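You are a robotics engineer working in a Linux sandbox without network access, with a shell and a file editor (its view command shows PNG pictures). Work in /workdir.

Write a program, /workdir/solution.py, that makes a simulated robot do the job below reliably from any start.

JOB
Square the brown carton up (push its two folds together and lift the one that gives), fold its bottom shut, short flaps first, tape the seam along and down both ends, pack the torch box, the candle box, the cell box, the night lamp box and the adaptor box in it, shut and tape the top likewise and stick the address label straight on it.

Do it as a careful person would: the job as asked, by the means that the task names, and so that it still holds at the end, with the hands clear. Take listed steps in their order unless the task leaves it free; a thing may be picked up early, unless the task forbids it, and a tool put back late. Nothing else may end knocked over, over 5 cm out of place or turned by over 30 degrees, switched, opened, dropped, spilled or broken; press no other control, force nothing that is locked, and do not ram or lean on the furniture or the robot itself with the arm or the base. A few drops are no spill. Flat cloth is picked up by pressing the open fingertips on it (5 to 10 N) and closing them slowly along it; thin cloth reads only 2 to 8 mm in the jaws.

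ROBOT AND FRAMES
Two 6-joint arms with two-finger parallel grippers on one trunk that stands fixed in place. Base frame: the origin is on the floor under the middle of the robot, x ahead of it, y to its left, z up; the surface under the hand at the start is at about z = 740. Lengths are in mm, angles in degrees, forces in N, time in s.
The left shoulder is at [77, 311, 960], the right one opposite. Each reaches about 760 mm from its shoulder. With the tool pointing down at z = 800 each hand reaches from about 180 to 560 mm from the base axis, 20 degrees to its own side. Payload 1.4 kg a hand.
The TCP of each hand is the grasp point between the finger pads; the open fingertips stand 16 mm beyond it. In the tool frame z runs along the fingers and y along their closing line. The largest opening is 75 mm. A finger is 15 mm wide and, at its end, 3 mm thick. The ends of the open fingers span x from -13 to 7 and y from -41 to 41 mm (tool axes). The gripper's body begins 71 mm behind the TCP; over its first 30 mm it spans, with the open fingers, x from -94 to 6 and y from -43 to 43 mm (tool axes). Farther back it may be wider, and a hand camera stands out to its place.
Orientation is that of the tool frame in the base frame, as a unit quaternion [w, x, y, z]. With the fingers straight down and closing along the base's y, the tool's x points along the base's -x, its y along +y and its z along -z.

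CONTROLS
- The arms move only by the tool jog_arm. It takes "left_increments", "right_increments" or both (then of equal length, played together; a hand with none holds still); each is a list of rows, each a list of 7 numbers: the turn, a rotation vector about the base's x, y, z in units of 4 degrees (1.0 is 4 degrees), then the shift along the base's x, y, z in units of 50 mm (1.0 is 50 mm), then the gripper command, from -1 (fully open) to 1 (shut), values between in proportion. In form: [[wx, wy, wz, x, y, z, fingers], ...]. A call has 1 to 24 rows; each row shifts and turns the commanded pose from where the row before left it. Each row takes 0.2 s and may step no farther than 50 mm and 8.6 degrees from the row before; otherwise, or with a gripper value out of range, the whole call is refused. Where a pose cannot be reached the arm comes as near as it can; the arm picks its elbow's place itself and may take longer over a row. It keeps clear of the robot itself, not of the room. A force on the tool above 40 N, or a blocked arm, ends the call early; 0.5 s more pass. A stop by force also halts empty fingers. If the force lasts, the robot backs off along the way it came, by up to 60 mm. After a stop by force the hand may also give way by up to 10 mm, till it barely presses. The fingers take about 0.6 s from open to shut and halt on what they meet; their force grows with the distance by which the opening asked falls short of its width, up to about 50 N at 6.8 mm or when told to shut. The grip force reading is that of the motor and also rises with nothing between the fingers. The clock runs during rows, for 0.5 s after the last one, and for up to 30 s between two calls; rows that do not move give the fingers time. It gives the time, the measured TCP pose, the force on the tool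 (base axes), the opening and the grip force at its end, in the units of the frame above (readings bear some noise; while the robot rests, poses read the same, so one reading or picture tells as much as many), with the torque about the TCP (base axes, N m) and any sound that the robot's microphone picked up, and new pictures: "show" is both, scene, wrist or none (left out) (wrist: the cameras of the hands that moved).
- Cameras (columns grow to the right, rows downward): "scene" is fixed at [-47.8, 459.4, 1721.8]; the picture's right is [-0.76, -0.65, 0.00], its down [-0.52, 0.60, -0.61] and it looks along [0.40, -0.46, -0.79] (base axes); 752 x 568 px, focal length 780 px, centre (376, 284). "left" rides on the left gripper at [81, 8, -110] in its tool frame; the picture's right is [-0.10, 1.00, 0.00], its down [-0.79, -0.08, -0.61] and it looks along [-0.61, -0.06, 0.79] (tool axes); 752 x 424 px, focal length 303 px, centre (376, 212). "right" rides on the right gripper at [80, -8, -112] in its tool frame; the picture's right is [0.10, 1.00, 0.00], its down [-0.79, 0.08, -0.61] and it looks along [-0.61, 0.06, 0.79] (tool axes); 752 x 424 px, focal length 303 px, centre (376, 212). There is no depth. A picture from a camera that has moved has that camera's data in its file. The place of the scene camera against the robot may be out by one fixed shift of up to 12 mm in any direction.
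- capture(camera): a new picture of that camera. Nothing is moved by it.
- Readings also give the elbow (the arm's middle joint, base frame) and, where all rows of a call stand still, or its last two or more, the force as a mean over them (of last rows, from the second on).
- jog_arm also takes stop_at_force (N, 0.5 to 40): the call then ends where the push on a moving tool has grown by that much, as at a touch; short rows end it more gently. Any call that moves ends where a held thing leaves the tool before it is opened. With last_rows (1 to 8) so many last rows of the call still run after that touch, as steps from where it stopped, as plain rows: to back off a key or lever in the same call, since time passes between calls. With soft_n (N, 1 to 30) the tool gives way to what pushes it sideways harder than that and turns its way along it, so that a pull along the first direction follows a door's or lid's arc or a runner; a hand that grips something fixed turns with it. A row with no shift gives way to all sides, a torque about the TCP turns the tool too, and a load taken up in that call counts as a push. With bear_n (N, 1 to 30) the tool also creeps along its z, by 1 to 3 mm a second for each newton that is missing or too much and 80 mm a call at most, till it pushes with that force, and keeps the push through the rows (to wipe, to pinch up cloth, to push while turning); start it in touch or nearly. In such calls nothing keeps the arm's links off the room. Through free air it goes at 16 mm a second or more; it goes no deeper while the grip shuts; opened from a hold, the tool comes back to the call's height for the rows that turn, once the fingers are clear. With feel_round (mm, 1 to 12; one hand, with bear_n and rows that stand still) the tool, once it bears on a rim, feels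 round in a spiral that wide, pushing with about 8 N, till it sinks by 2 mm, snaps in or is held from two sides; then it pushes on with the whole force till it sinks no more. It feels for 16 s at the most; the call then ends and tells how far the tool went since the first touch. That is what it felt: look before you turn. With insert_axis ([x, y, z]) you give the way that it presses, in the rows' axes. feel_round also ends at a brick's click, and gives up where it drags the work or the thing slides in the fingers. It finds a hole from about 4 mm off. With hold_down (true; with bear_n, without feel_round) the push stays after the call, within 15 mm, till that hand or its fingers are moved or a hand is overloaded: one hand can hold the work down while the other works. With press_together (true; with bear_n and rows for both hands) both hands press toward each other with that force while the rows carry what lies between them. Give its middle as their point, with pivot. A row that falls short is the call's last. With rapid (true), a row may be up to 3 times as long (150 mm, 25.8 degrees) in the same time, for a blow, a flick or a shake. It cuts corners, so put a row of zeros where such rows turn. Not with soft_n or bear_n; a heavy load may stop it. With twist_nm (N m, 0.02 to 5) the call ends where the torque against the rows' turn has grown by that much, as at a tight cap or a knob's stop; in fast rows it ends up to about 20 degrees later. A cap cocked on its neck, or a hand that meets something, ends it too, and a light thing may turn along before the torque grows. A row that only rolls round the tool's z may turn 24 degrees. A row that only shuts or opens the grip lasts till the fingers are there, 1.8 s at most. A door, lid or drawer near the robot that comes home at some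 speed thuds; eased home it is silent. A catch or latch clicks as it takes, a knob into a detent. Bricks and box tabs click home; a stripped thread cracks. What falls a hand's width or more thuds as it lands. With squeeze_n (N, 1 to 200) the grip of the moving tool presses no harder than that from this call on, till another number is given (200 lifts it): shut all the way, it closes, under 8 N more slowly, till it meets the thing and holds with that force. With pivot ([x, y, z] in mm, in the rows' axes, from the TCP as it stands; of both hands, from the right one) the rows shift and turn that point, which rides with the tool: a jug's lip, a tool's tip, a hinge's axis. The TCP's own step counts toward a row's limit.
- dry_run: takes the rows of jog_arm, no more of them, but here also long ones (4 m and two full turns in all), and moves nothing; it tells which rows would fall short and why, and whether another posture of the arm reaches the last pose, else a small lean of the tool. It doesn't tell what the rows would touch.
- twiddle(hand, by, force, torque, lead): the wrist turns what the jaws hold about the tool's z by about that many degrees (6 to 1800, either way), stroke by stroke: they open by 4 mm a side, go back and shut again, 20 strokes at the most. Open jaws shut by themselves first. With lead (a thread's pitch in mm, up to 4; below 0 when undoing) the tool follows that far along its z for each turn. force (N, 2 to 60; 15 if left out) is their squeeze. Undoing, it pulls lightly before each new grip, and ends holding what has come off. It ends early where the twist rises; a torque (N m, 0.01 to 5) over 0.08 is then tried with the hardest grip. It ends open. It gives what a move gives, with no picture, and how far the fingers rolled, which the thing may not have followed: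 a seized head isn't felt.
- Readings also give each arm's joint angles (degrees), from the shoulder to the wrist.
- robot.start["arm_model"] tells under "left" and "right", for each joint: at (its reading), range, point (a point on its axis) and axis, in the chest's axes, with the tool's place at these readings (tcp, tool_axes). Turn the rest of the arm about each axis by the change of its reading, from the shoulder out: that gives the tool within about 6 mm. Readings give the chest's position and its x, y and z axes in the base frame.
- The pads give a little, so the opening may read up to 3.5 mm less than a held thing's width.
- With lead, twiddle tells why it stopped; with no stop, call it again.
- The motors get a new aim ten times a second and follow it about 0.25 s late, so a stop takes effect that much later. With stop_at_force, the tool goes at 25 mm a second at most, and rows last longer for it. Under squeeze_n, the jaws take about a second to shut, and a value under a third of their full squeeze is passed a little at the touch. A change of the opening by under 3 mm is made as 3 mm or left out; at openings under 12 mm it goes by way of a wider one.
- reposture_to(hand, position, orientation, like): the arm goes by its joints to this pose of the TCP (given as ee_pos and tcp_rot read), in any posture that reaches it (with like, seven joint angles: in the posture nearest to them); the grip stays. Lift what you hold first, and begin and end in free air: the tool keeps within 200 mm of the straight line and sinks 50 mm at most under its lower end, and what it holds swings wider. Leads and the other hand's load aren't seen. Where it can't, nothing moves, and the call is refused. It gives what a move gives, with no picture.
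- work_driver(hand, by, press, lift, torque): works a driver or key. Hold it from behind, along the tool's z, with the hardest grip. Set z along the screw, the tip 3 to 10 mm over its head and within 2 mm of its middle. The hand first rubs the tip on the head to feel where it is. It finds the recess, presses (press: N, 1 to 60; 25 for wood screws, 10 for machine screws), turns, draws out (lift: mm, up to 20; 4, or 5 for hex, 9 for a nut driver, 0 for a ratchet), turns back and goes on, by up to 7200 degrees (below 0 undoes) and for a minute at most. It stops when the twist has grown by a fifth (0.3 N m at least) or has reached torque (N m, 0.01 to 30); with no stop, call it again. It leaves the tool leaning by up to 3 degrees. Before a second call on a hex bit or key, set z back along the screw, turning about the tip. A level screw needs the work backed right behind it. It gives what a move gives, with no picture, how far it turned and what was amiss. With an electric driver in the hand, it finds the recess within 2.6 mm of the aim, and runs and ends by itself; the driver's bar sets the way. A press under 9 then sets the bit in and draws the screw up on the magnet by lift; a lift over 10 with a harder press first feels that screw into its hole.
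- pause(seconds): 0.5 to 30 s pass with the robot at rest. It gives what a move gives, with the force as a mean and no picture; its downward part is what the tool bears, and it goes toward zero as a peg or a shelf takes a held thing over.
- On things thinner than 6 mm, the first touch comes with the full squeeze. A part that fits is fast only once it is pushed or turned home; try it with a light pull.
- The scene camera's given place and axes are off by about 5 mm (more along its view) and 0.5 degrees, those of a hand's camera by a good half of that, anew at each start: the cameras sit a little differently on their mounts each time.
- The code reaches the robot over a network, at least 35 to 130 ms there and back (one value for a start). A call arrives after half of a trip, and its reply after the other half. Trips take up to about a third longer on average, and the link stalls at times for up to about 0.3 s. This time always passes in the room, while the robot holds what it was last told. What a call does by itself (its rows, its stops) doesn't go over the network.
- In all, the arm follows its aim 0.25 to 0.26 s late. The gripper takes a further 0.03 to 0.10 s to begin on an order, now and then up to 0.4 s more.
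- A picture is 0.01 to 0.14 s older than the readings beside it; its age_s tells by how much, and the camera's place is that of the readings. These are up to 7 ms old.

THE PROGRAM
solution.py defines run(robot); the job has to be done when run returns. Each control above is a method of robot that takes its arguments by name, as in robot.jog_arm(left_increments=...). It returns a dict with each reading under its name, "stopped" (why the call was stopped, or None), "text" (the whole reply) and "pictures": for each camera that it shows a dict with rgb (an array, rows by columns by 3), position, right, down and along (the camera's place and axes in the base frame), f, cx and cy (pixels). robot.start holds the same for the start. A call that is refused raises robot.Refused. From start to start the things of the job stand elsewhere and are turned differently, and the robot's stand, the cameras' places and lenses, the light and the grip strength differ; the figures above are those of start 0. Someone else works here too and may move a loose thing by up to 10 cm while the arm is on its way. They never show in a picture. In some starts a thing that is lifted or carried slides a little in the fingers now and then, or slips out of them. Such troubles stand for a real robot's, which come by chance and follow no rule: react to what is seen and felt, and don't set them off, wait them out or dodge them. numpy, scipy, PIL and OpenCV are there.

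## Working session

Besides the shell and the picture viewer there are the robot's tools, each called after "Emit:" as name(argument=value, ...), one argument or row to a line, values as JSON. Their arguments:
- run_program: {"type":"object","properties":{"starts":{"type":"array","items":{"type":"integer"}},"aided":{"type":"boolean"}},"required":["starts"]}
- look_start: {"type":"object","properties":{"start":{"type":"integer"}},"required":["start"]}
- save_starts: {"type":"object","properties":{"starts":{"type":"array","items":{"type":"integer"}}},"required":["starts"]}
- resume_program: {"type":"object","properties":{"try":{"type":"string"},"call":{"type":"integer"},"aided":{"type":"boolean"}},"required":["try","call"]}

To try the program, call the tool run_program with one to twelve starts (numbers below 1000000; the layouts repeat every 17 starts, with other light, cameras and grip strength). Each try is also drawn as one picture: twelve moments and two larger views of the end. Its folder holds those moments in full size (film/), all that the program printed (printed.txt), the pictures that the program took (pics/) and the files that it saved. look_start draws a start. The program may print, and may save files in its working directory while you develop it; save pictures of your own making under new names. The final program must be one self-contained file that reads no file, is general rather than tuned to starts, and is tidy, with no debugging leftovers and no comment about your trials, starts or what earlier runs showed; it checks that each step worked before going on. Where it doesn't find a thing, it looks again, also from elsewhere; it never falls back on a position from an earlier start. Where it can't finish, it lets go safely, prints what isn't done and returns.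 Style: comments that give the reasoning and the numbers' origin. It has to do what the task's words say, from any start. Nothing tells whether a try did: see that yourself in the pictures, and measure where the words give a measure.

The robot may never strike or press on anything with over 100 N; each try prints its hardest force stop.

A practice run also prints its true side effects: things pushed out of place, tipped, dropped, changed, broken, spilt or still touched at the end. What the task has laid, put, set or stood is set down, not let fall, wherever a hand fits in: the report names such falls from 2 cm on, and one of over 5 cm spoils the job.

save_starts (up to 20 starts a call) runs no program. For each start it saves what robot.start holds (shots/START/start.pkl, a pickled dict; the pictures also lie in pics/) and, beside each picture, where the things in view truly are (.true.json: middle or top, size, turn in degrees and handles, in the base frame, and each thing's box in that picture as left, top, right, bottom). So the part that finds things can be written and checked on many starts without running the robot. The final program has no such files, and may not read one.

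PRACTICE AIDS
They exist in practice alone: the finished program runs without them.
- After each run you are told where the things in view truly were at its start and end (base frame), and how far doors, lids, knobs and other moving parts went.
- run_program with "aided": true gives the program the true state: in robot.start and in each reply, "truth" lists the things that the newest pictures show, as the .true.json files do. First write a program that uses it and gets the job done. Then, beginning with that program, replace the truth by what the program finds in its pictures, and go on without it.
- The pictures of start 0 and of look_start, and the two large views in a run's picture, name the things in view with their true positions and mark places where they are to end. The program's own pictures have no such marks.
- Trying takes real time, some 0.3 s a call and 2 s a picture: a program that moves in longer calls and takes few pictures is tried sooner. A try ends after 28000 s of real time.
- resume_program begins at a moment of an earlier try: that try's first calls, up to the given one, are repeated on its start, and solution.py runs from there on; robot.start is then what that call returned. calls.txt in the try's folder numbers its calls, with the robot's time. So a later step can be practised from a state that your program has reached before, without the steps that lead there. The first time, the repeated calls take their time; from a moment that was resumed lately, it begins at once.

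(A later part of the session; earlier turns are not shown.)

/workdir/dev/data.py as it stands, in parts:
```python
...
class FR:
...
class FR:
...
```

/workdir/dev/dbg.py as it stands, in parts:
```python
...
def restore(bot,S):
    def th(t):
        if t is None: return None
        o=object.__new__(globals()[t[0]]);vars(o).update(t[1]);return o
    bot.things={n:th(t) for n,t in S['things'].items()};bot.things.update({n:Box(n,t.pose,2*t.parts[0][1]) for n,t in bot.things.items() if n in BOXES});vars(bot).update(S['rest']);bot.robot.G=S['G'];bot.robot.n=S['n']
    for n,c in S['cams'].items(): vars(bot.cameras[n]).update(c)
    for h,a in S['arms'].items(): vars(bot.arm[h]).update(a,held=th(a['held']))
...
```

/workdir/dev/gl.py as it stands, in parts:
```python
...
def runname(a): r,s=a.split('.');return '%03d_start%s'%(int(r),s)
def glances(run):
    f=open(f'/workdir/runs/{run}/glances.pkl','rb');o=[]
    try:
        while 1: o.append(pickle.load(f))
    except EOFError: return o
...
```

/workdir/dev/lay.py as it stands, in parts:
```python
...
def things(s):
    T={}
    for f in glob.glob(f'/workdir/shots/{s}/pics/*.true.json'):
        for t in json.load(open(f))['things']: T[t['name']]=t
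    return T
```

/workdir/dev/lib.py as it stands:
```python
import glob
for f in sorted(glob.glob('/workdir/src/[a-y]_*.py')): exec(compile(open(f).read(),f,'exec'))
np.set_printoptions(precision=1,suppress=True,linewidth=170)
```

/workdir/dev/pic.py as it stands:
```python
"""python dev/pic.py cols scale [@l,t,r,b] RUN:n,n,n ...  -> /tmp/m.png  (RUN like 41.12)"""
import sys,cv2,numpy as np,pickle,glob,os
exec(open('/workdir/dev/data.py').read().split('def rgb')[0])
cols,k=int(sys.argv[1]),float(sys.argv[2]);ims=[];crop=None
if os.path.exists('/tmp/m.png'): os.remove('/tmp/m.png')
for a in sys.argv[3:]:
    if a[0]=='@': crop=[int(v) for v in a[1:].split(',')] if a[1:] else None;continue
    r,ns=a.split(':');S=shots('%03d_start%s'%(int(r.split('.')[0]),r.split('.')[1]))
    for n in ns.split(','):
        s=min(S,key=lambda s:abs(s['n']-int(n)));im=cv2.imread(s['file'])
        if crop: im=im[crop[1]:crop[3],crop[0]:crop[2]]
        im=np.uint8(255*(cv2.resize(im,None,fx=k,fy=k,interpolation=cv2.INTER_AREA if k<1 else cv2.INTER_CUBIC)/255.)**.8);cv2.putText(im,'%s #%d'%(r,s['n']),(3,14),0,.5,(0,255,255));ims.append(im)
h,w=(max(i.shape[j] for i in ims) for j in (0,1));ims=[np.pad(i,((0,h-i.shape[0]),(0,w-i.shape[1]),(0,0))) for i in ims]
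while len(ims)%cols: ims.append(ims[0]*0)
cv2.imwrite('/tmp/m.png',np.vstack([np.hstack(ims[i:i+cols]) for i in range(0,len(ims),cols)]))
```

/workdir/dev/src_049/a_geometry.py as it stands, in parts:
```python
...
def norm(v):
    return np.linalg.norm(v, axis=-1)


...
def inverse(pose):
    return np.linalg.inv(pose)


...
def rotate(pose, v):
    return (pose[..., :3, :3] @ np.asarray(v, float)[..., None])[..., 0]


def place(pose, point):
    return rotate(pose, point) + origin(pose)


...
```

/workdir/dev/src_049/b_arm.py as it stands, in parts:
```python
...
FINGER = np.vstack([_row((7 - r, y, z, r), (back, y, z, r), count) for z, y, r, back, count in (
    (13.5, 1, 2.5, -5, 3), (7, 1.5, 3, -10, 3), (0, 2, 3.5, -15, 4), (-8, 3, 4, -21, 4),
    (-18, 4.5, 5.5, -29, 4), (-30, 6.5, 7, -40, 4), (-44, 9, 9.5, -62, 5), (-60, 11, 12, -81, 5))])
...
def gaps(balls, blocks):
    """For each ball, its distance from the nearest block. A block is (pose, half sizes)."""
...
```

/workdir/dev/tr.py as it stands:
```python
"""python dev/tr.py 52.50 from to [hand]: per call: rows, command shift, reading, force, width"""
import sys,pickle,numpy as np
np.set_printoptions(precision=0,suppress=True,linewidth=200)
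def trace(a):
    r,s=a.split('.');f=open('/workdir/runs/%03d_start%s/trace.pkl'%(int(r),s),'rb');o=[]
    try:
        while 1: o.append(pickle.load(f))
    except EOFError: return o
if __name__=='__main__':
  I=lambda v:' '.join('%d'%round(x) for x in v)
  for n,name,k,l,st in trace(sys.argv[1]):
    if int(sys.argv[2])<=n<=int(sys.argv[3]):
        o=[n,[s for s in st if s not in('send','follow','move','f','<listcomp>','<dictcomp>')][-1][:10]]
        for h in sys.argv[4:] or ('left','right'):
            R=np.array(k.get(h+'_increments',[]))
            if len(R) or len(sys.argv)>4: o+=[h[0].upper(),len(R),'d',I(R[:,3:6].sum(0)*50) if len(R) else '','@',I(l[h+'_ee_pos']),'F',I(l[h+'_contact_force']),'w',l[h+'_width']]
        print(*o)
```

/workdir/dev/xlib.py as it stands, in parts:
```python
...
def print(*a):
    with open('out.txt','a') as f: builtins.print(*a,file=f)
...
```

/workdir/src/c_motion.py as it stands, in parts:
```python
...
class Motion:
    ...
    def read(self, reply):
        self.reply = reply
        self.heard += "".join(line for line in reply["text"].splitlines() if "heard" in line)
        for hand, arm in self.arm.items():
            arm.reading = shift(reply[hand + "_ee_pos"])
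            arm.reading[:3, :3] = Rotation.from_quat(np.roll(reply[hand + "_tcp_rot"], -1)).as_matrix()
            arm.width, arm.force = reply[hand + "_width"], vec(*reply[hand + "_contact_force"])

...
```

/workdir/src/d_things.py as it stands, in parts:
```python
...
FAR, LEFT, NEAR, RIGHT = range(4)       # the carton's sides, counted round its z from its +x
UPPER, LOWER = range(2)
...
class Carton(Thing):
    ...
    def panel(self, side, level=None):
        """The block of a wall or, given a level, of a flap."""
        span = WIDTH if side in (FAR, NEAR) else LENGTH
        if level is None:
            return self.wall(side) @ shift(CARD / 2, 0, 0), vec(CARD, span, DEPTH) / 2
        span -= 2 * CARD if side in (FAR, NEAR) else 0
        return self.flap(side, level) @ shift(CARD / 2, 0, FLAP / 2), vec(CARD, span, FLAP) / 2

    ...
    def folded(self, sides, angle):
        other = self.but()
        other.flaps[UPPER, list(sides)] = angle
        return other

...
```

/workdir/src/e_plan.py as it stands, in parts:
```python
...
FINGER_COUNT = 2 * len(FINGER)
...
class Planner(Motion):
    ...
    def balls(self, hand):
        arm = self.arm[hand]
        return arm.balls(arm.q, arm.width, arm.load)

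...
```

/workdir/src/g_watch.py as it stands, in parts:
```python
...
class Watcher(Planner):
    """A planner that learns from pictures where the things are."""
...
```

```bash
cd /workdir; export OMP_NUM_THREADS=1 OPENBLAS_NUM_THREADS=1; cat > dev/rp.py <<'EOF'
"""helpers: bot_at('52.41',step) -> bot with that step's state; goto(bot,run,n) sets readings of call n"""
import sys;_A=sys.argv;sys.argv=['x'];__name__='x';exec(open('/workdir/dev/gl.py').read());exec(open('/workdir/dev/tr.py').read());sys.argv=_A
np.set_printoptions(precision=1,suppress=True,linewidth=200)
def bot_at(run,n):
    """state at the last glance before call n, readings of call n"""
    g=[g for g in glances(runname(run)) if g[0]<=n][-1];l=[t for t in trace(run) if t[0]<=n][-1][3]
    b=Watcher(FR(l));restore(b,g[3]);b.read(dict(l,text=''));return b
EOF
cat > /tmp/t5.py <<'EOF'
exec(open('dev/rp.py').read())
for run,ns,ang in (('52.41',(747,748,749,751,753),21),('52.36',(558,559,561),29)):
  for n in ns:
    b=bot_at(run,n);c=b.things['carton'].folded([LEFT],ang);L,R=b.balls('left'),b.balls('right');I=inverse(c.pose)
    g=gaps(R,[c.panel(LEFT,UPPER)]);gl=gaps(L,[c.panel(LEFT,UPPER)])
    d=norm(L[:,None,:3]-R[None,:,:3])-L[:,None,3]-R[None,:,3];i,j=np.unravel_index(d.argmin(),d.shape)
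    print(run,n,'flap-right %.0f'%g.min(),g.argmin()-FINGER_COUNT,'hands %.0f'%d.min(),i-FINGER_COUNT,j-FINGER_COUNT,'tips',place(I,L[1,:3]),place(I,L[len(FINGER)+1,:3]),'L-flap %.0f'%gl.min(),gl.argmin(),'F',rotate(I,b.arm['left'].force),rotate(I,b.arm['right'].force))
EOF
python /tmp/t5.py; python dev/pic.py 3 2.2 @260,150,470,370 52.41:750,752 52.36:560
```

```text
52.41 747 flap-right 8 -1 hands 30 -15 3 tips [  9.8  67.1 113.8] [ 11.7  32.1 124.2] L-flap 7 0 F [3.6 6.  0.5] [-4.2 -3.3 18.4]
52.41 748 flap-right 9 -1 hands 30 -15 3 tips [ 10.1  64.2 112.9] [ 12.9  29.9 125. ] L-flap 4 0 F [1.6 5.8 3.8] [-1.2  1.1 20.3]
52.41 749 flap-right 9 -1 hands 31 -15 3 tips [ 10.   57.  109.2] [ 13.1  24.1 124.7] L-flap -4 0 F [-1.2  8.6  8. ] [-1.7 -1.  20. ]
52.41 751 flap-right 8 -1 hands 30 -15 3 tips [18.  61.1 95.5] [ 21.5  29.7 113.7] L-flap -3 1 F [-6.  11.  14.7] [-5.1 -6.3 18.7]
52.41 753 flap-right 19 -1 hands 67 -30 -33 tips [37.6 84.2 99.7] [ 37.8  79.7 102.3] L-flap 12 86 F [-10.2  14.9  20.2] [-1.5 -5.6 20.4]
52.36 558 flap-right 2 -1 hands 32 -11 3 tips [  5.9  69.3 110.2] [  9.6  34.4 119.3] L-flap 3 33 F [4.7 4.6 2.7] [-2.9 -2.1 20.5]
52.36 559 flap-right 1 -1 hands 32 -6 3 tips [  5.2  51.2 103.1] [  8.8  18.1 117.6] L-flap -3 0 F [1.6 4.7 5.6] [-3.5 -4.9 20.5]
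52.36 561 flap-right 2 -1 hands 25 -6 3 tips [ 4.2 29.6 78.4] [ 7.5 -0.1 98.6] L-flap -6 15 F [1.6 3.  5.2] [-1.3 -2.1 21.6]
```

View /tmp/m.png

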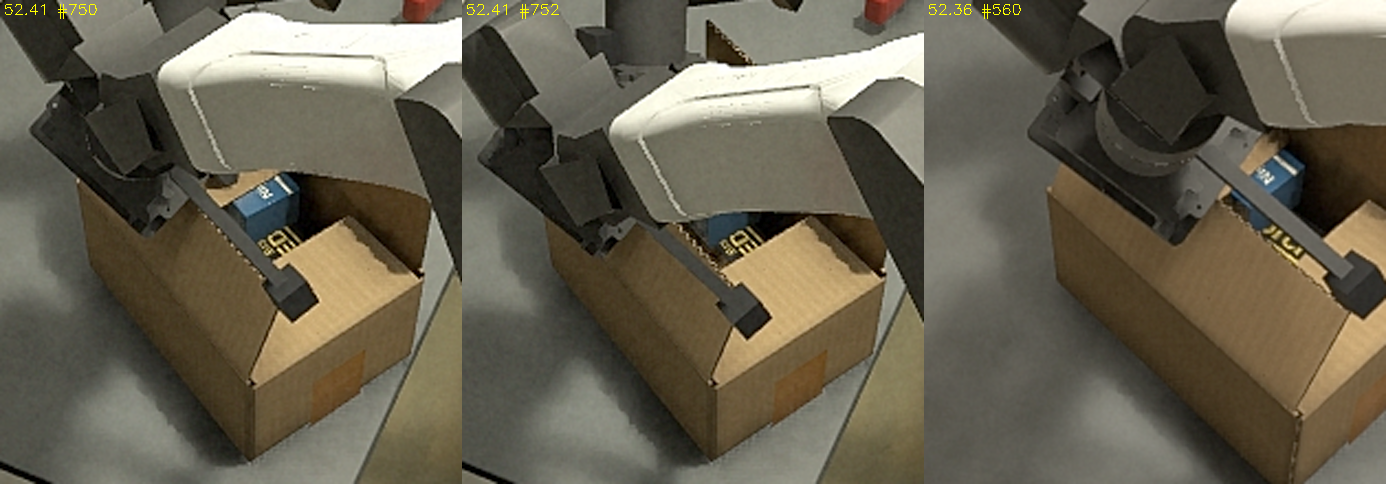

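```bash
cd /workdir && wc -l src/*.py && cat src/z_run.py && cat src/c_motion.py
```

```text
   130 src/a_geometry.py
   126 src/b_arm.py
   175 src/c_motion.py
   209 src/d_things.py
   188 src/e_plan.py
   309 src/f_vision.py
   226 src/g_watch.py
   596 src/h_carton.py
   257 src/i_tape.py
   172 src/j_pack.py
    78 src/k_label.py
    53 src/z_run.py
  2519 total
# ---------------------------------------------------------------------------------------------
# The job.
# ---------------------------------------------------------------------------------------------

STEPS = [("squaring the carton", square_up, 5), ("standing it up", stand_up, 3),
         ("folding its bottom", fold_bottom, 3), ("taping its bottom", tape_seam, 4),
         ("turning it over", turn_over, 3),
         *[("packing the " + name, partial(pack_box, name), 4) for name in BOXES],
         ("folding its top", fold_top, 3), ("taping its top", tape_seam, 4),
         ("putting the gun back", return_gun, 3),
         ("laying the label on", lay_label, 3), ("pressing the label down", press_label, 2)]


def let_go(bot):
    """After a trouble: lay down what is still held, and take both hands out of the work."""
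    for hand, arm in bot.arm.items():
        if arm.held and arm.width > 8:
            if arm.holds == "gun":
                put_gun(bot, bot.picked_from)
            else:
                bot.travel(hand, raised(45) @ bot.picked_from @ inverse(arm.held.pose), 150)
                put_box(bot, hand, bot.picked_from, FULL_OPENING)
        elif arm.held:      # it has slipped out, and lies somewhere below
            bot.release(hand)
        elif arm.width > arm.opening + 0.4:
            bot.fingers(hand, min(arm.width + 25, FULL_OPENING))
        bot.relax(hand)
        bot.move({hand: [arm.pose, raised(25) @ arm.pose @ raised(-35)]})
    bot.rest(*HANDS)


def perform(bot, step, attempts):
    """Each step begins by looking, so it can be begun again from wherever it went wrong."""
    for attempt in range(attempts):
        try:
            return step(bot, attempt)
        except Trouble as trouble:
            log("!! TROUBLE", trouble); peek(bot)  # DEBUG
            let_go(bot)
            if attempt == attempts - 1:
                raise


def run(robot):
    bot, left_to_do = Watcher(robot), list(STEPS)
    try:
        perform(bot, Watcher.survey, 3)
        while left_to_do:
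            perform(bot, *left_to_do[0][1:])
            left_to_do.pop(0)
        bot.rest(*HANDS)
    except (Trouble, robot.Refused) as trouble:
        print("Stopped: %s. Not done: %s." % (trouble, "; ".join(name for name, *_ in left_to_do) or "nothing"))
# ---------------------------------------------------------------------------------------------
# Moving. The joints are soft, so the command leads them: by their give under the force that is
# wanted, by their friction, and by whatever lag the last reading still showed.
# ---------------------------------------------------------------------------------------------

FRICTION = vec(0.15, 0.5, 0.35, 0.25, 0.25, 0.25)   # degrees by which a moving joint trails
ROW_TIME, ROW_SHIFT, ROW_TURN, ROWS = 0.2, 48.0, 8.3, 24
NO_PUSH = (vec(0, 0, 0), vec(0, 0, 0))


class Trouble(Exception):
    """A step has not worked."""


class Arm(Linkage):
    """What is known about one arm. Readings and commands are those of the `ideal` linkage."""

    least_bend = 12.0       # toward a pose that is out of reach, the elbow keeps off its stop

    def __init__(self, hand):
        super().__init__(hand)
        self.ideal = Linkage(hand)
        self.offset = np.zeros(6)       # true joint angles less their readings
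        self.reading = self.command = None
        self.anchored = False           # whether the command is known, not just estimated
        self.opening = self.width = FULL_OPENING
        self.force = np.zeros(3)
        self.lag = np.zeros(6)
        self.sense = np.zeros(6)        # the way in which each joint last moved
        self.push = NO_PUSH             # (force in base axes, point in the tool frame)
        self.weight = NO_PUSH           # likewise, to bear what is carried
        self.holds = self.held = None   # the name of what is carried, and that thing

    @property
    def q(self):
        return self.ideal.joints(self.reading)[0] + self.offset

    @property
    def pose(self):
        return self.tool_pose(self.q)

    @property
    def load(self):
        return None if self.held is None else fill(self.held.blocks(), 45)

    def spare(self, q):
        return np.minimum(super().spare(q), super().spare(q - self.offset))

    def lead(self, q, push):
        return sum(self.give(q, *load) for load in (push, self.weight) if load is not NO_PUSH) - self.offset

    def commands(self, path, push):
        """The joint commands that take the arm through the joint angles of `path`."""
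        out, before = [self.ideal.joints(self.command)[0]], self.q
        for q in path:
            self.sense = np.where(np.abs(q - before) > 0.15, np.sign(q - before), self.sense)
            out.append(np.clip(q + self.lead(q, push) + self.lag + FRICTION * self.sense,
                               JOINT_LOW + [0, 0, 2, 0, 0, 0], JOINT_HIGH))
            before = q
        self.push = push
        return np.array(out)

    def lag_now(self):
        return (self.ideal.joints(self.command)[0] - self.q - self.lead(self.q, self.push)
                - FRICTION * self.sense)


class Motion:
    """Both arms, moved along paths of joint angles."""

    def __init__(self, robot):
        self.robot, self.heard = robot, ""
        self.arm = {hand: Arm(hand) for hand in HANDS}
        self.read(robot.start)
        for hand, arm in self.arm.items():
            arm.opening = arm.width
            self.anchor(hand)

    def read(self, reply):
        self.reply = reply
        self.heard += "".join(line for line in reply["text"].splitlines() if "heard" in line)
        for hand, arm in self.arm.items():
            arm.reading = shift(reply[hand + "_ee_pos"])
            arm.reading[:3, :3] = Rotation.from_quat(np.roll(reply[hand + "_tcp_rot"], -1)).as_matrix()
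            arm.width, arm.force = reply[hand + "_width"], vec(*reply[hand + "_contact_force"])

    def send(self, poses, **options):
        """Command these poses, one a row. False if the robot would not go all the way."""
        rows = {}
        for hand, way in poses.items():
            arm, way = self.arm[hand], np.concatenate([[self.arm[hand].command], way])
            turns = rotation_vector(way[1:] @ inverse(way[:-1])) / 4
            fingers = np.full((len(turns), 1), np.clip(1 - 2 * arm.opening / FULL_OPENING, -1, 1))
            rows[hand] = np.hstack([turns, np.diff(origin(way), axis=0) / 50, fingers]).tolist()
            arm.command = way[-1]
        for first in range(0, len(turns), ROWS):
            part = {hand + "_increments": r[first:first + ROWS] for hand, r in rows.items()}
            self.read(self.robot.jog_arm(**part, **options))
            stopped = self.reply["stopped"]
            if stopped or "out of reach" in self.reply["text"]:
                for hand in HANDS if stopped else poses:
                    self.anchor(hand)
                if stopped:
                    raise Trouble(str(stopped))
                return False
        return True

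    def anchor(self, hand):
        """After a call has ended early the command is unknown; this sets it to the reading."""
        arm, reply = self.arm[hand], self.reply
        arm.command, arm.lag, arm.push, arm.anchored = arm.reading, np.zeros(6), NO_PUSH, True
        try:
            self.read(self.robot.reposture_to(
                hand=hand, position=list(reply[hand + "_ee_pos"]),
                orientation=list(reply[hand + "_tcp_rot"]), like=list(reply[hand + "_joint angles"])))
        except self.robot.Refused:
            arm.anchored = False
            arm.command = arm.ideal.tool_pose(arm.q - arm.offset + arm.give(arm.q, -arm.force, (0, 0, 0)))

    def follow(self, paths, pushes=None, speed=80.0, learn=0.0):
        """Take the arms through equally long paths of joint angles, ending with the given pushes.

        `learn` is the share of a free hand's remaining error that later commands make up for."""
        knots = {h: self.arm[h].commands(path, (pushes or {}).get(h, NO_PUSH))
                 for h, path in paths.items()}
        count = len(next(iter(knots.values())))

        def poses_at(times):
            return {h: self.arm[h].ideal.tool_pose(vec(*[np.interp(times, range(count), j) for j in k.T]))
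                    for h, k in knots.items()}

        fine = np.linspace(0, count - 1, 24 * count)
        step = min(ROW_SHIFT, speed * ROW_TIME)
        turn = min(ROW_TURN, step / 3)      # a degree swings the wrist by about 3 mm
        lengths = np.max([np.maximum(norm(np.diff(origin(p), axis=0)) / step,
                                     norm(rotation_vector(p[1:] @ inverse(p[:-1]))) / turn)
                          for p in poses_at(fine).values()], 0)
        along = np.r_[0, np.cumsum(lengths + 1e-9)]
        # Fast moves begin and end with shorter rows, so that the soft wrist does not swing.
        ramp = [0.3, 0.65] if speed > 100 and along[-1] > 1 else []
        sizes = np.cumsum(ramp + [1] * int(np.ceil(along[-1] - 2 * sum(ramp))) + ramp[::-1])
        done = self.send(poses_at(np.interp(sizes / sizes[-1] * along[-1], along, fine)))
        for arm in [self.arm[hand] for hand in paths if done]:
            if not arm.push[0].any():
                arm.lag = arm.lag + learn * (arm.lag_now() - arm.lag)
        return done

    def move(self, poses, pushes=None, speed=80.0, learn=0.0):
        """The same for one tool pose, or a list of them, for each hand."""
        paths = {h: self.arm[h].joints(np.reshape(p, (-1, 4, 4)))[0] for h, p in poses.items()}
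        return self.follow(paths, pushes, speed, learn)

    def settle(self, poses, within=1.5, speed=80.0):
        """Go to poses in free air and correct until the fingertips are there."""
        for _ in range(4):
            self.move(poses, speed=speed, learn=0.9)
            if all(norm(origin(self.arm[h].pose) - origin(p)) < within for h, p in poses.items()):
                break

    def relax(self, *hands):
        """Forget the lag that was learnt under a load."""
        for hand in hands:
            self.arm[hand].lag = np.zeros(6)

    def fingers(self, hand, opening, squeeze=200, rows=3):
        """Open or shut one hand at rest; gives the width that it then reads."""
        arm = self.arm[hand]
        arm.opening = opening
        self.send({hand: [arm.command] * rows}, squeeze_n=squeeze)
        return arm.width

    def wait(self, seconds):
        self.read(self.robot.pause(seconds=seconds))
```

```bash
cd /workdir && sed -n 1,420p src/h_carton.py
```

```text
# ---------------------------------------------------------------------------------------------
# Squaring the carton up. It lies flat on one long wall. The hands push its two folds together,
# and the right one lifts its fold as that gives. Dead flat, the folds are in line and only jam;
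# so it is first opened a little with the left hand on the ledge that shows of the lower layer.
# A row is the left hand's (lean, tilt, place) and the right one's (pitch, place).
# ---------------------------------------------------------------------------------------------

LEDGE = -(DEPTH / 2 + FLAP)     # where the lower long flap ends, 4 mm beyond the short one on it
CAGE = 29.5, 51.0               # how far from the fold the fingertips lie on its two walls
AJAR = 7.0                      # from this angle on, the folds give to a push
CRACKED = 36.0                  # any wider, and the upper layer meets the hand on the ledge
WALL_STOP = 135.0               # creases spring back by a third, so from here to square
# 20 N let the table's friction take the other hand's push. The tips' sloping end would slide off
# the ledge without a push ahead.
PINNING = vec(4, 0, -20)
SQUARING_BOUNDS = {False: ((17, -35, -20, -10, -42), (24, 15, 35, 45, -30)),    # flat
                   True: ((-15, -25, 0, -10, -42), (45, 25, 0, 45, 20))}        # ajar


def pin(bed, row, ahead, height):
    attitude = bed @ ry(-row[..., 0]) @ rx(row[..., 1]) @ rz(-90) @ DOWN
    return touching(attitude, place(bed, vec(LEDGE + ahead, row[..., 2], height)), DOWNWARD)


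def chock(bed, row, angle, out=0, height=0):
    """Shut fingertips on the table, against the lower fold. They lean away as its wall rises."""
    attitude = bed @ rx(-max(0, angle - 58)) @ ry(-row[..., 0]) @ rz(row[..., 1]) @ DOWN
    return touching(attitude, place(bed, vec(row[..., 4], LENGTH / 2 + 9 + out, height)), DOWNWARD)


def cage_width(angle):
    """The fingers open with the fold; held still, they would wedge on it."""
    return min(norm(vec(CAGE[1] - CAGE[0] * cos(max(angle, 55)), CAGE[0] * sin(max(angle, 55)))), FULL_OPENING)


def cage(bed, row, angle, out=0):
    """The lower finger lies on the rising wall, the upper one on the wall that it lifts."""
    pitch, along, steep = row[..., 3], row[..., 4], max(angle, 55)
    lean = atan2(CAGE[0] * sin(steep), CAGE[1] - CAGE[0] * cos(steep))
    point = vec(along, CAGE[0] * cos(steep) - LENGTH / 2 - (WIDTH + out) * cos(angle),
                max(0, 2 * CARD + (WIDTH + out) * sin(angle) - CAGE[0] * sin(steep)))
    spot = vec(10 * np.tanh(pitch / 5) - 3, -cage_width(angle) / 2, TIP)
    return bed @ shift(point) @ rx(lean) @ ry(-pitch) @ DOWN @ shift(-spot), spot


def crowding(bot, balls):
    """The risk for a carton that takes up these balls. A box only costs the work of moving it."""
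    return nearness(gaps(balls, bot.blocks("carton", *BOXES) + BODY).min(-1), 4) + sum(
        0.15 * above(-gaps(balls, bot.things[name].blocks()).min(-1), -12, 6) for name in BOXES if name in bot.things)


def make_room(bot, balls):
    for name in BOXES:
        if name in bot.things and gaps(balls, bot.things[name].blocks()).min() < 3:
            move_box(bot, name, balls)


def sweep(carton):
    """Balls that fill what the carton takes up while it is squared, in the frame of its bed.
    The hands push it up to 2 cm ahead."""
    return np.vstack([fill(carton.lying(shift(ahead, 0, 0), angle).blocks(), spacing) for angle, spacing, ahead
                      in ((2, 60, 0), (25, 120, 20), (45, 120, 20), (90, 250, 10), (WALL_STOP, 250, 0))]
                     + [vec(np.linspace(LEDGE, -LEDGE, 7), LENGTH / 2 + 25, 35, 15)])    # the leaning wall's foot


def squaring_risk(bot, bed, start, rows):
    others, ajar = bot.blocks("carton"), start > AJAR
    best, play = ((0, 0, 0, 0, -15), (25, 25, 1, 20, 25)) if ajar else ((17, 0, 20, 0, -35), (2, 15, 20, 20, 20))
    total = 0.02 * (((rows[:, :5] - best) / play) ** 2).sum(-1)
    for angle in (start, 50, 100, WALL_STOP) if ajar else (start, 25):
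        tools, openings = {"right": cage(bed, rows, angle, 22 * (angle == start))[0]}, {"left": 0, "right": cage_width(angle)}
        if angle <= 100:
            tools["left"] = (chock(bed, rows, angle) if ajar else pin(bed, rows, -12 * (angle == start), CARD))[0]
        walls = [(bed @ pose, half) for pose, half in bot.things["carton"].lying(np.eye(4), angle).blocks()]
        pushes = {"left": (PINNING / (1 + (ajar or angle == start)), vec(0, 0, TIP))}
        total = total + 0.7 * bot.risk(tools, openings, others, walls, alone=angle > 100, pushes=pushes)
    # Afterwards a hand has to get at the flaps, between them and the robot's deck.
    total = total + (not ajar) * nearness(place(bed, (LEDGE, 0, 0))[..., 0] - 242, 10)
    return total + nearness(bot.table_margin(place_all(bed, vec(LEDGE - 12, (-20, 40), 0))), 5)


def slide_carton(bot, goal):
    """Draw the flat carton over the table with the fingertips of both hands pressed on it."""
    carton, others = bot.things["carton"], bot.blocks("carton")
    bed = carton.bed()

    def touches(rows, share):
        found = {}
        for hand, row in zip(HANDS, np.split(rows, 2, -1)):
            frame = between(bed, goal, share) @ shift(row[..., 0], -WIDTH / 2 - 120 * MIRROR[hand], 3 * CARD)
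            found[hand] = touching(frame @ rz(row[..., 1]) @ ry(-row[..., 2]) @ DOWN, origin(frame), DOWNWARD, 40)
        return found

    def tools(rows, share, height=0):
        return {hand: raised(height) @ pose for hand, (pose, _) in touches(rows, share).items()}

    def risk(rows):
        return (sum(bot.risk(tools(rows, share), 40, others) for share in (0, 1))
                + 0.03 * ((rows / ((50, 200, 20) * 2)) ** 2).sum(-1))

    rows = choose(risk, (-40, -110, -10) * 2, (90, 110, 35) * 2, "slide the carton", 500, 9)
    for hand, tool in tools(rows, 0, 30).items():
        bot.travel(hand, tool, opening=40)
    ways = {hand: unit(origin(tools(rows, 1)[hand] - tools(rows, 0)[hand])) for hand in HANDS}
    for share, force in ((0, 0), (0, 8), (0.5, 8), (1, 8), (1, 3)):
        drag = 0.4 * (share > 0)    # the friction of card on the table
        bot.move(tools(rows, share), {hand: (force * (DOWNWARD + drag * ways[hand]), spot)
                                      for hand, (_, spot) in touches(rows, share).items()}, 60)
    bot.move(tools(rows, 1, 40), speed=150)
    bot.things["carton"] = carton.lying(goal, carton.corner)


def look_at_lying(bot):
    carton = bot.things["carton"]
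    guesses = [carton.lying(carton.bed(), angle) for angle in (2, 20, 40, 60, 85)]
    return bot.look("carton", HANDS, carton_freedom(15, 0, 0), guesses)


def plan_squaring(bot):
    """The hands' row for the carton where it lies, after sliding it if they have no room there."""
    for bearable in (0.5, 0.9, 1.5, None):
        carton = look_at_lying(bot)
        bed, (low, high) = carton.bed(), SQUARING_BOUNDS[carton.corner > AJAR]

        def beds(rows):
            return bed @ shift(rows[..., 5], rows[..., 6], 0) @ rz(rows[..., 7])

        def risk(rows):
            return (squaring_risk(bot, beds(rows), 2, rows) + 0.05 * norm(rows[:, 5:] / (60, 60, 15))
                    + crowding(bot, move_balls(beds(rows), sweep(carton))))

        here = partial(squaring_risk, bot, bed, carton.corner)
        if carton.corner > AJAR:
            break
        stay = not bearable or least(here, low, high)[0] + crowding(bot, move_balls(bed, sweep(carton))) < bearable
        goal = bed if stay else beds(choose(risk, low + (-200, -200, -30), high + (200, 200, 30), "square up", 600, 10))
        # Boxes are easier to get at now than when the carton stands next to them.
        make_room(bot, np.vstack([move_balls(goal, sweep(carton)), work_place(bot, Carton(np.eye(4)))[1]]))
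        if stay:
            break
        slide_carton(bot, goal)
    return choose(here, low, high, "square up")


def pin_ledge(bot, bed, row):
    """Feel for the table, slide in until the upper layer stops the fingertips, and go down.
    How far down they get tells what they are on. Gives how far ahead they are."""
    def feel(ahead, force):
        pose, spot = pin(bed, row, ahead, 0)
        bot.move({"left": pose}, {"left": (rotate(bed, force), spot)}, 40)
        return place(inverse(bed) @ bot.arm["left"].pose, spot) - (LEDGE, 0, 0)

    bot.settle({"left": pin(bed, row, -12, 8)[0]}, 2.5)
    table, height, edge = feel(-12, (0, 0, -8))[2], 7.0, 0.0
    for _ in range(3):
        bot.move({"left": pin(bed, row, edge - 10, table + height + 3)[0]}, speed=40)
        bot.settle({"left": pin(bed, row, edge - 8, table + height)[0]}, 1.0)
        bot.move({"left": pin(bed, row, edge + 3, table + height)[0]}, speed=20)
        log("  slid", place(inverse(bed) @ bot.arm["left"].pose, pin(bed, row, 0, 0)[1]))  # DEBUG
        reached, _, level = feel(edge + 5, (0.7, 0, -8)) - (0, 0, table)
        log("  pin", table, height, reached, level); peek(bot, "left")  # DEBUG
        if 1.4 < level < 5.2:
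            return reached
        bot.move({"left": pin(bed, row, reached, table + 14)[0]}, speed=40)
        height, edge = (height - 2.5, edge) if level > CARD else (height + 2, reached + 5)
    raise Trouble("the lower layer could not be pinned")


def raise_fold(bot, row, angles, inward, left_hand=None):
    """Lift the caged fold through these angles, while the left hand does what `left_hand` gives
    for each: a pose and a push. False if the fold has slipped from the fingers."""
    carton = bot.things["carton"]
    bed = carton.bed()
    for angle in angles:
        pose, spot = cage(bed, row, angle)
        bot.arm["right"].opening = cage_width(angle - 5)
        # 2.5 N along the arc bend the creases; the push down the wall keeps the fold in the fingers.
        poses, pushes = {"right": pose}, {"right": (rotate(bed @ rx(-angle), (0, inward(angle), 2.5)), spot)}
        if left_hand:
            poses["left"], pushes["left"] = left_hand(angle)
        done = bot.move(poses, pushes, 50)
        bot.things["carton"] = carton.lying(bed, angle)
        astray = rotate(inverse(bed @ rx(-angle)), place(bot.arm["right"].pose, spot) - place(pose, spot))
        log("  ", round(angle), astray.round(), bot.arm["right"].width, bot.arm["right"].force.round()); angle == angles[-1] and peek(bot)  # DEBUG
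        if astray[1] > 18 or not done:
            return False
    return True


def meet_fold(bot, row, steps):
    """Bring the lower finger under the fold. A step is how far it stays out, and its push."""
    carton = bot.things["carton"]
    bed = carton.bed()
    bot.fingers("right", cage_width(carton.corner), squeeze=14, rows=1)     # so that the fold can open them
    bot.move({"right": raised(6) @ cage(bed, row, carton.corner, 22)[0]}, learn=0.8)
    for out, push in steps:
        pose, spot = cage(bed, row, carton.corner, out)
        bot.move({"right": pose}, {"right": (rotate(bed, push), spot)}, 40)
        log("   meet", out, place(inverse(bed) @ bot.arm["right"].pose, spot) - place(inverse(bed) @ pose, spot), bot.arm["right"].force)  # DEBUG


def leave_fold(bot, row, kept):
    """Let the walls spring back to the share of their angle that they keep, and take the hand off."""
    carton = bot.things["carton"]
    bed, rest = carton.bed(), kept * carton.corner
    bot.move({"right": [cage(bed, row, angle, 6)[0] for angle in np.linspace(carton.corner, rest - 4, 5)[1:]]
              + [raised(up) @ cage(bed, row, rest - 4, out)[0] for out, up in ((25, 0), (42, 3), (48, 25))]})
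    bot.things["carton"] = carton.lying(bed, rest)


def crack_open(bot, row):
    bed = bot.things["carton"].bed()
    ahead = pin_ledge(bot, bed, row)
    pose, spot = pin(bed, row, ahead, CARD)
    bot.move({"left": pose}, {"left": (rotate(bed, PINNING), spot)}, 60)
    # The fold is only 5 mm off the table, so the finger slides along that: lightly, or it digs in.
    meet_fold(bot, row, ((18, (0, 0, -2)), (11, (0, 2.5, -1.2)), (5, (0, 3, -1.2))))
    if raise_fold(bot, row, (13, 25, CRACKED), lambda angle: 2 + angle / 20):
        bot.wait(5)
    leave_fold(bot, row, 0.38)
    bot.move({"left": [pin(bed, row, ahead - 2, 8)[0], pin(bed, row, -15, 16)[0], pin(bed, row, -22, 70)[0]]})


def push_open(bot, row):
    bed, start = bot.things["carton"].bed(), bot.things["carton"].corner

    def inward(angle):
        """At first the push has to point below the other fold, or the carton only tips. Once the
        wall is upright, it presses the carton on the table and frees the left hand."""
        return np.interp(angle, (25, 45, 75, 100, 112, WALL_STOP), (9, 6, 6, 12, 9, 3.5))

    def chocking(angle):
        pose, spot = chock(bed, row, angle)
        return pose, (rotate(bed, (0, -0.6 * inward(angle) * cos(angle), -10)), spot)

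    bot.settle({"left": chock(bed, row, start, 0, 6)[0]}, 2)
    bot.press("left", chock(bed, row, start), 10)
    meet_fold(bot, row, ((18, (0, 0, 0)), (0, (0, 4, 0))))
    steps = np.linspace(start, 100, int(abs(100 - start) / 13) + 2)[1:]
    upright = raise_fold(bot, row, steps, inward, chocking)
    angle = bot.things["carton"].corner
    bot.move({"left": [chock(bed, row, angle, 6, 8)[0], chock(bed, row, angle, 25, 50)[0]]})
    bot.rest("left")
    if upright and raise_fold(bot, row, (112, 124, WALL_STOP), inward):
        bot.wait(8)
    leave_fold(bot, row, 0.68 if upright else 0.5)


def square_up(bot, attempt):
    for _ in range(3):
        row = plan_squaring(bot)
        bed, start = bot.things["carton"].bed(), bot.things["carton"].corner
        bot.travel("right", raised(45) @ cage(bed, row, start, 24)[0], opening=cage_width(start))
        bot.travel("left", (chock(bed, row, start, 8, 45) if start > AJAR else pin(bed, row, -18, 30))[0], opening=0)
        bot.confirm_carton()
        (push_open if start > AJAR else crack_open)(bot, row)
        if bot.things["carton"].corner > 70 and look_at_lying(bot).corner > 80:
            return
    raise Trouble("the carton does not stay square")


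# ---------------------------------------------------------------------------------------------
# Moving and turning the squared carton.
# ---------------------------------------------------------------------------------------------


def carry_carton(bot, goals):
    """Pinch one of the upper flaps and set the carton down at one of the goals. If no hand
    can turn a lying carton that far, it is stood up where it is."""
    carton, others = bot.things["carton"], bot.blocks("carton")
    shape = carton.but(pose=np.eye(4))
    rim = fill(shape.blocks(), 110)

    def way(goal, row, share):
        lift = row[..., 3] * min(1, 8 * share, 8 - 8 * share)
        return raised(lift) @ grounded(carton, between(carton.pose, goal, share))

    def pinch(side, row, out=0, slant=0):
        return (shape.flap(side) @ shift(CARD / 2, row[..., 0], FLAP - 10) @ ry(slant) @ rx(row[..., 1])
                @ rz(90 + 180 * np.round(row[..., 2])) @ raised(out) @ DOWN)

    def risk(hand, side, goal, rows):
        total = 0.02 * ((rows / (100, 60, 100, 50, 15)) ** 2).sum(-1)
        for share, out in ((0, 42), (0, 0), (0.2, 0), (0.45, 0), (0.8, 0), (1, 0), (1, 42)):
            at = carton.but(pose=way(goal, rows, share))
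            tool = at.pose @ pinch(side, rows, out, rows[:, 4] * (share == 0))
            total = total + 0.5 * bot.risk({hand: tool}, 36 * (share in (0, 1)), others + at.blocks([(side, UPPER)]),
                                           [at.panel(side, UPPER)], alone=True)
            if 0 < share < 1:
                total = total + nearness(gaps(move_balls(at.pose, rim), others + BODY).min(-1), 5)
        return total

    bounds = (-65, -70, 0, 14, 0), (65, 70, 1, 100, 22)
    heights = np.array([origin(carton.flap(side))[2] for side in range(4)])
    options = [(0, goal) for goal in goals]
    if abs(carton.pose[2, 2]) < 0.5:
        hinge = unit(np.cross(carton.pose[:3, 2], goals[0][:3, 2]))
        options.append((0.7, Thing(carton.pose, []).varied(np.r_[0, 0, 0, 90 * hinge]).pose))
    _, hand, side, goal = min(((cost + least(partial(risk, hand, side, goal), *bounds, 120, 3)[0], hand, side, goal)
                               for cost, goal in options for hand in HANDS
                               for side in np.flatnonzero(heights > heights.max() - 20)), key=lambda o: o[0])
    row = choose(partial(risk, hand, side, goal), *bounds, "carry the carton")
    log("  by", hand, side)  # DEBUG
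    bot.rest(OTHER[hand])
    bot.travel(hand, carton.pose @ pinch(side, row, 45, row[4]), opening=45)
    bot.confirm_carton()
    bot.settle({hand: carton.pose @ pinch(side, row, 0, row[4])}, 3)
    if bot.fingers(hand, 0) < 0.5:
        raise Trouble("the flap was missed")
    try:
        bot.move({hand: [way(goal, row, share) @ pinch(side, row) for share in np.linspace(0.2, 0.88, 7)]}, speed=120)
        bot.move({hand: raised(8) @ way(goal, row, 1) @ pinch(side, row)}, learn=0.9)
        bot.move({hand: raised(-2) @ way(goal, row, 1) @ pinch(side, row)}, speed=40)
    except Trouble:
        carton.pose = min(carton.pose, grounded(carton, goal),
                          key=lambda pose: norm(origin(pose @ pinch(side, row) - bot.arm[hand].pose)))
        raise
    bot.fingers(hand, 36)
    carton.pose = grounded(carton, goal)
    bot.move({hand: carton.pose @ pinch(side, row, 50)}, speed=150)


def tip_over(bot):
    """Lay the carton on its far wall. A finger of each hand presses on a long wall; between these
    two points the carton swings as they lift its near end over the far one."""
    carton, others = bot.things["carton"], bot.blocks("carton")
    start, foot = carton.pose, shift(LENGTH / 2, 0, LEDGE)

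    def way(angle, lift=0):
        return raised(lift) @ start @ shift(-TIP_BACK * min(angle / 65, 1), 0, 0) @ foot @ ry(angle) @ inverse(foot)

    def touch(hand, row, angle, lift=0, out=0):
        side, flipped = -MIRROR[hand], np.round(row[..., 3])
        spot = vec(0, side * (1 - 2 * flipped) * FULL_OPENING / 2, TIP)     # the outer finger's pad
        attitude = (shift(-origin(start)) @ start @ ry(row[..., 0] + row[..., 2] * angle / 90)
                    @ rx(-side * row[..., 1]) @ rz(180 * flipped) @ DOWN)
        point = place(way(angle, lift), (20 - LENGTH / 2, side * (WIDTH / 2 + CARD + out), 15))
        return shift(point) @ attitude @ shift(-spot), spot

    def risk(rows):
        total = 0.1 * ((rows[:, [1, 5]] / 30) ** 2 + (rows[:, [2, 6]] / 90 - 1) ** 2).mean(-1)
        for angle in (0, 45, 90):
            tools = {hand: touch(hand, r, angle, 0, 12)[0] for hand, r in zip(HANDS, np.split(rows, 2, -1))}
            total = total + 0.5 * bot.risk(tools, FULL_OPENING, others + carton.but(pose=way(angle)).blocks())
        return total

    rows = choose(risk, (-80, 10, 0, 0) * 2, (0, 45, 90, 1) * 2, "turn the carton over", 900, 14)
    rows = dict(zip(HANDS, np.split(rows, 2)))

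    def poses(*steps):
        return {hand: [touch(hand, row, *step)[0] for step in steps] for hand, row in rows.items()}

    bot.rest("right")
    for hand, (pose,) in poses((0, 30, 20)).items():
        bot.travel(hand, pose, opening=FULL_OPENING)
    bot.confirm_carton()
    bot.settle({hand: pose for hand, (pose,) in poses((0, 0, 10)).items()}, 2.5)
    # The pads bear the carton's 1.1 N at a squeeze of 4 N; under more the soft wrists buckle.
    for steps, borne, speed in (([(0, 0)], 0, 40), ([(10, 0), (20, 0)], 0.3, 40),
                                ([(35, 5), (50, 10), (65, 10)], 0.5, 80), ([(75, 0), (90, -3)], 0, 50)):
        bot.move(poses(*steps), {hand: (rotate(start, (0, 4 * MIRROR[hand], borne)), touch(hand, row, 0)[1])
                                 for hand, row in rows.items()}, speed)
    bot.move(poses((90, 0, 15), (90, 0, 28)))
    bot.things["carton"] = carton.but(pose=way(90))
    if bot.look("carton", HANDS, carton_freedom(3, 2), [carton]).pose[2, 2] > 0.5:
        raise Trouble("the carton did not tip over")


def bring_to_work(bot):
    """Carry the empty carton to its work place, if it isn't there. It is the same both ways round."""
    for _ in range(3):
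        carton = bot.things["carton"]
        if carton.pose[2, 2] > 0.5 and carton.pose[0, 0] - 0.6 * carton.pose[1, 0] < 0:
            carton.pose, carton.flaps = carton.pose @ rz(180), np.roll(carton.flaps, 2, 1)
        goal = bot.work_pose = cleared_place(bot, carton.but(pose=np.eye(4)))
        if carton.away_from(carton.but(pose=goal)) < 35:
            return
        carry_carton(bot, [goal, goal @ rz(180)])
        bot.look("carton", HANDS, carton_freedom())
    raise Trouble("the carton does not stand in its place")


def back_to_work(bot, attempt):
    """Bring the carton back if it has been pushed away and still has a flap to take it by.
    After two attempts, the work goes on where it stands."""
    carton = bot.look("carton", HANDS, carton_freedom(3, 15)) if attempt else bot.things["carton"]
    if attempt < 2 and carton.away_from(carton.but(pose=bot.work_pose)) > 60 and carton.flaps[UPPER].min() < 70:
        carry_carton(bot, [bot.work_pose])
        return bot.look("carton", HANDS, carton_freedom(3, 15))
    return carton


def stand_up(bot, attempt):
    if attempt:
        bot.look("carton", HANDS, carton_freedom())
    bring_to_work(bot)


def turn_over(bot, attempt):
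    if bot.look("carton", HANDS, carton_freedom(3, 2)).flaps[UPPER].min() > 45:
        if bot.things["carton"].pose[2, 2] > 0.5:
            tip_over(bot)
        carton = bot.things["carton"]       # from here on its top flaps are the upper ones
        bot.things["carton"] = carton.but(pose=carton.pose @ ry(180), corner=180 - carton.corner,
                                          flaps=np.repeat([[0.0], [90.0]], 4, 1))
    bring_to_work(bot)


# ---------------------------------------------------------------------------------------------
# Folding flaps. A crease that is held for some seconds keeps 0.6 of its bend. A long flap jams
# on a short one that stands up by more than a few degrees.
# ---------------------------------------------------------------------------------------------

KEPT, OVERFOLD, SHUT = 0.58, 150.0, 89.0
SHORT_STEPS, LONG_STEPS = (6, 20, 40, 60, 80, 96, 115, 132, 143), (4, 12, 25, 42, 60, 74, 86)
HARDEST_PUSH = 10.0     # newtons; a free flap gives to less


class Pusher:
    """A hand that folds one flap to the angle `last`. Its fingers straddle the flap and the outer
```

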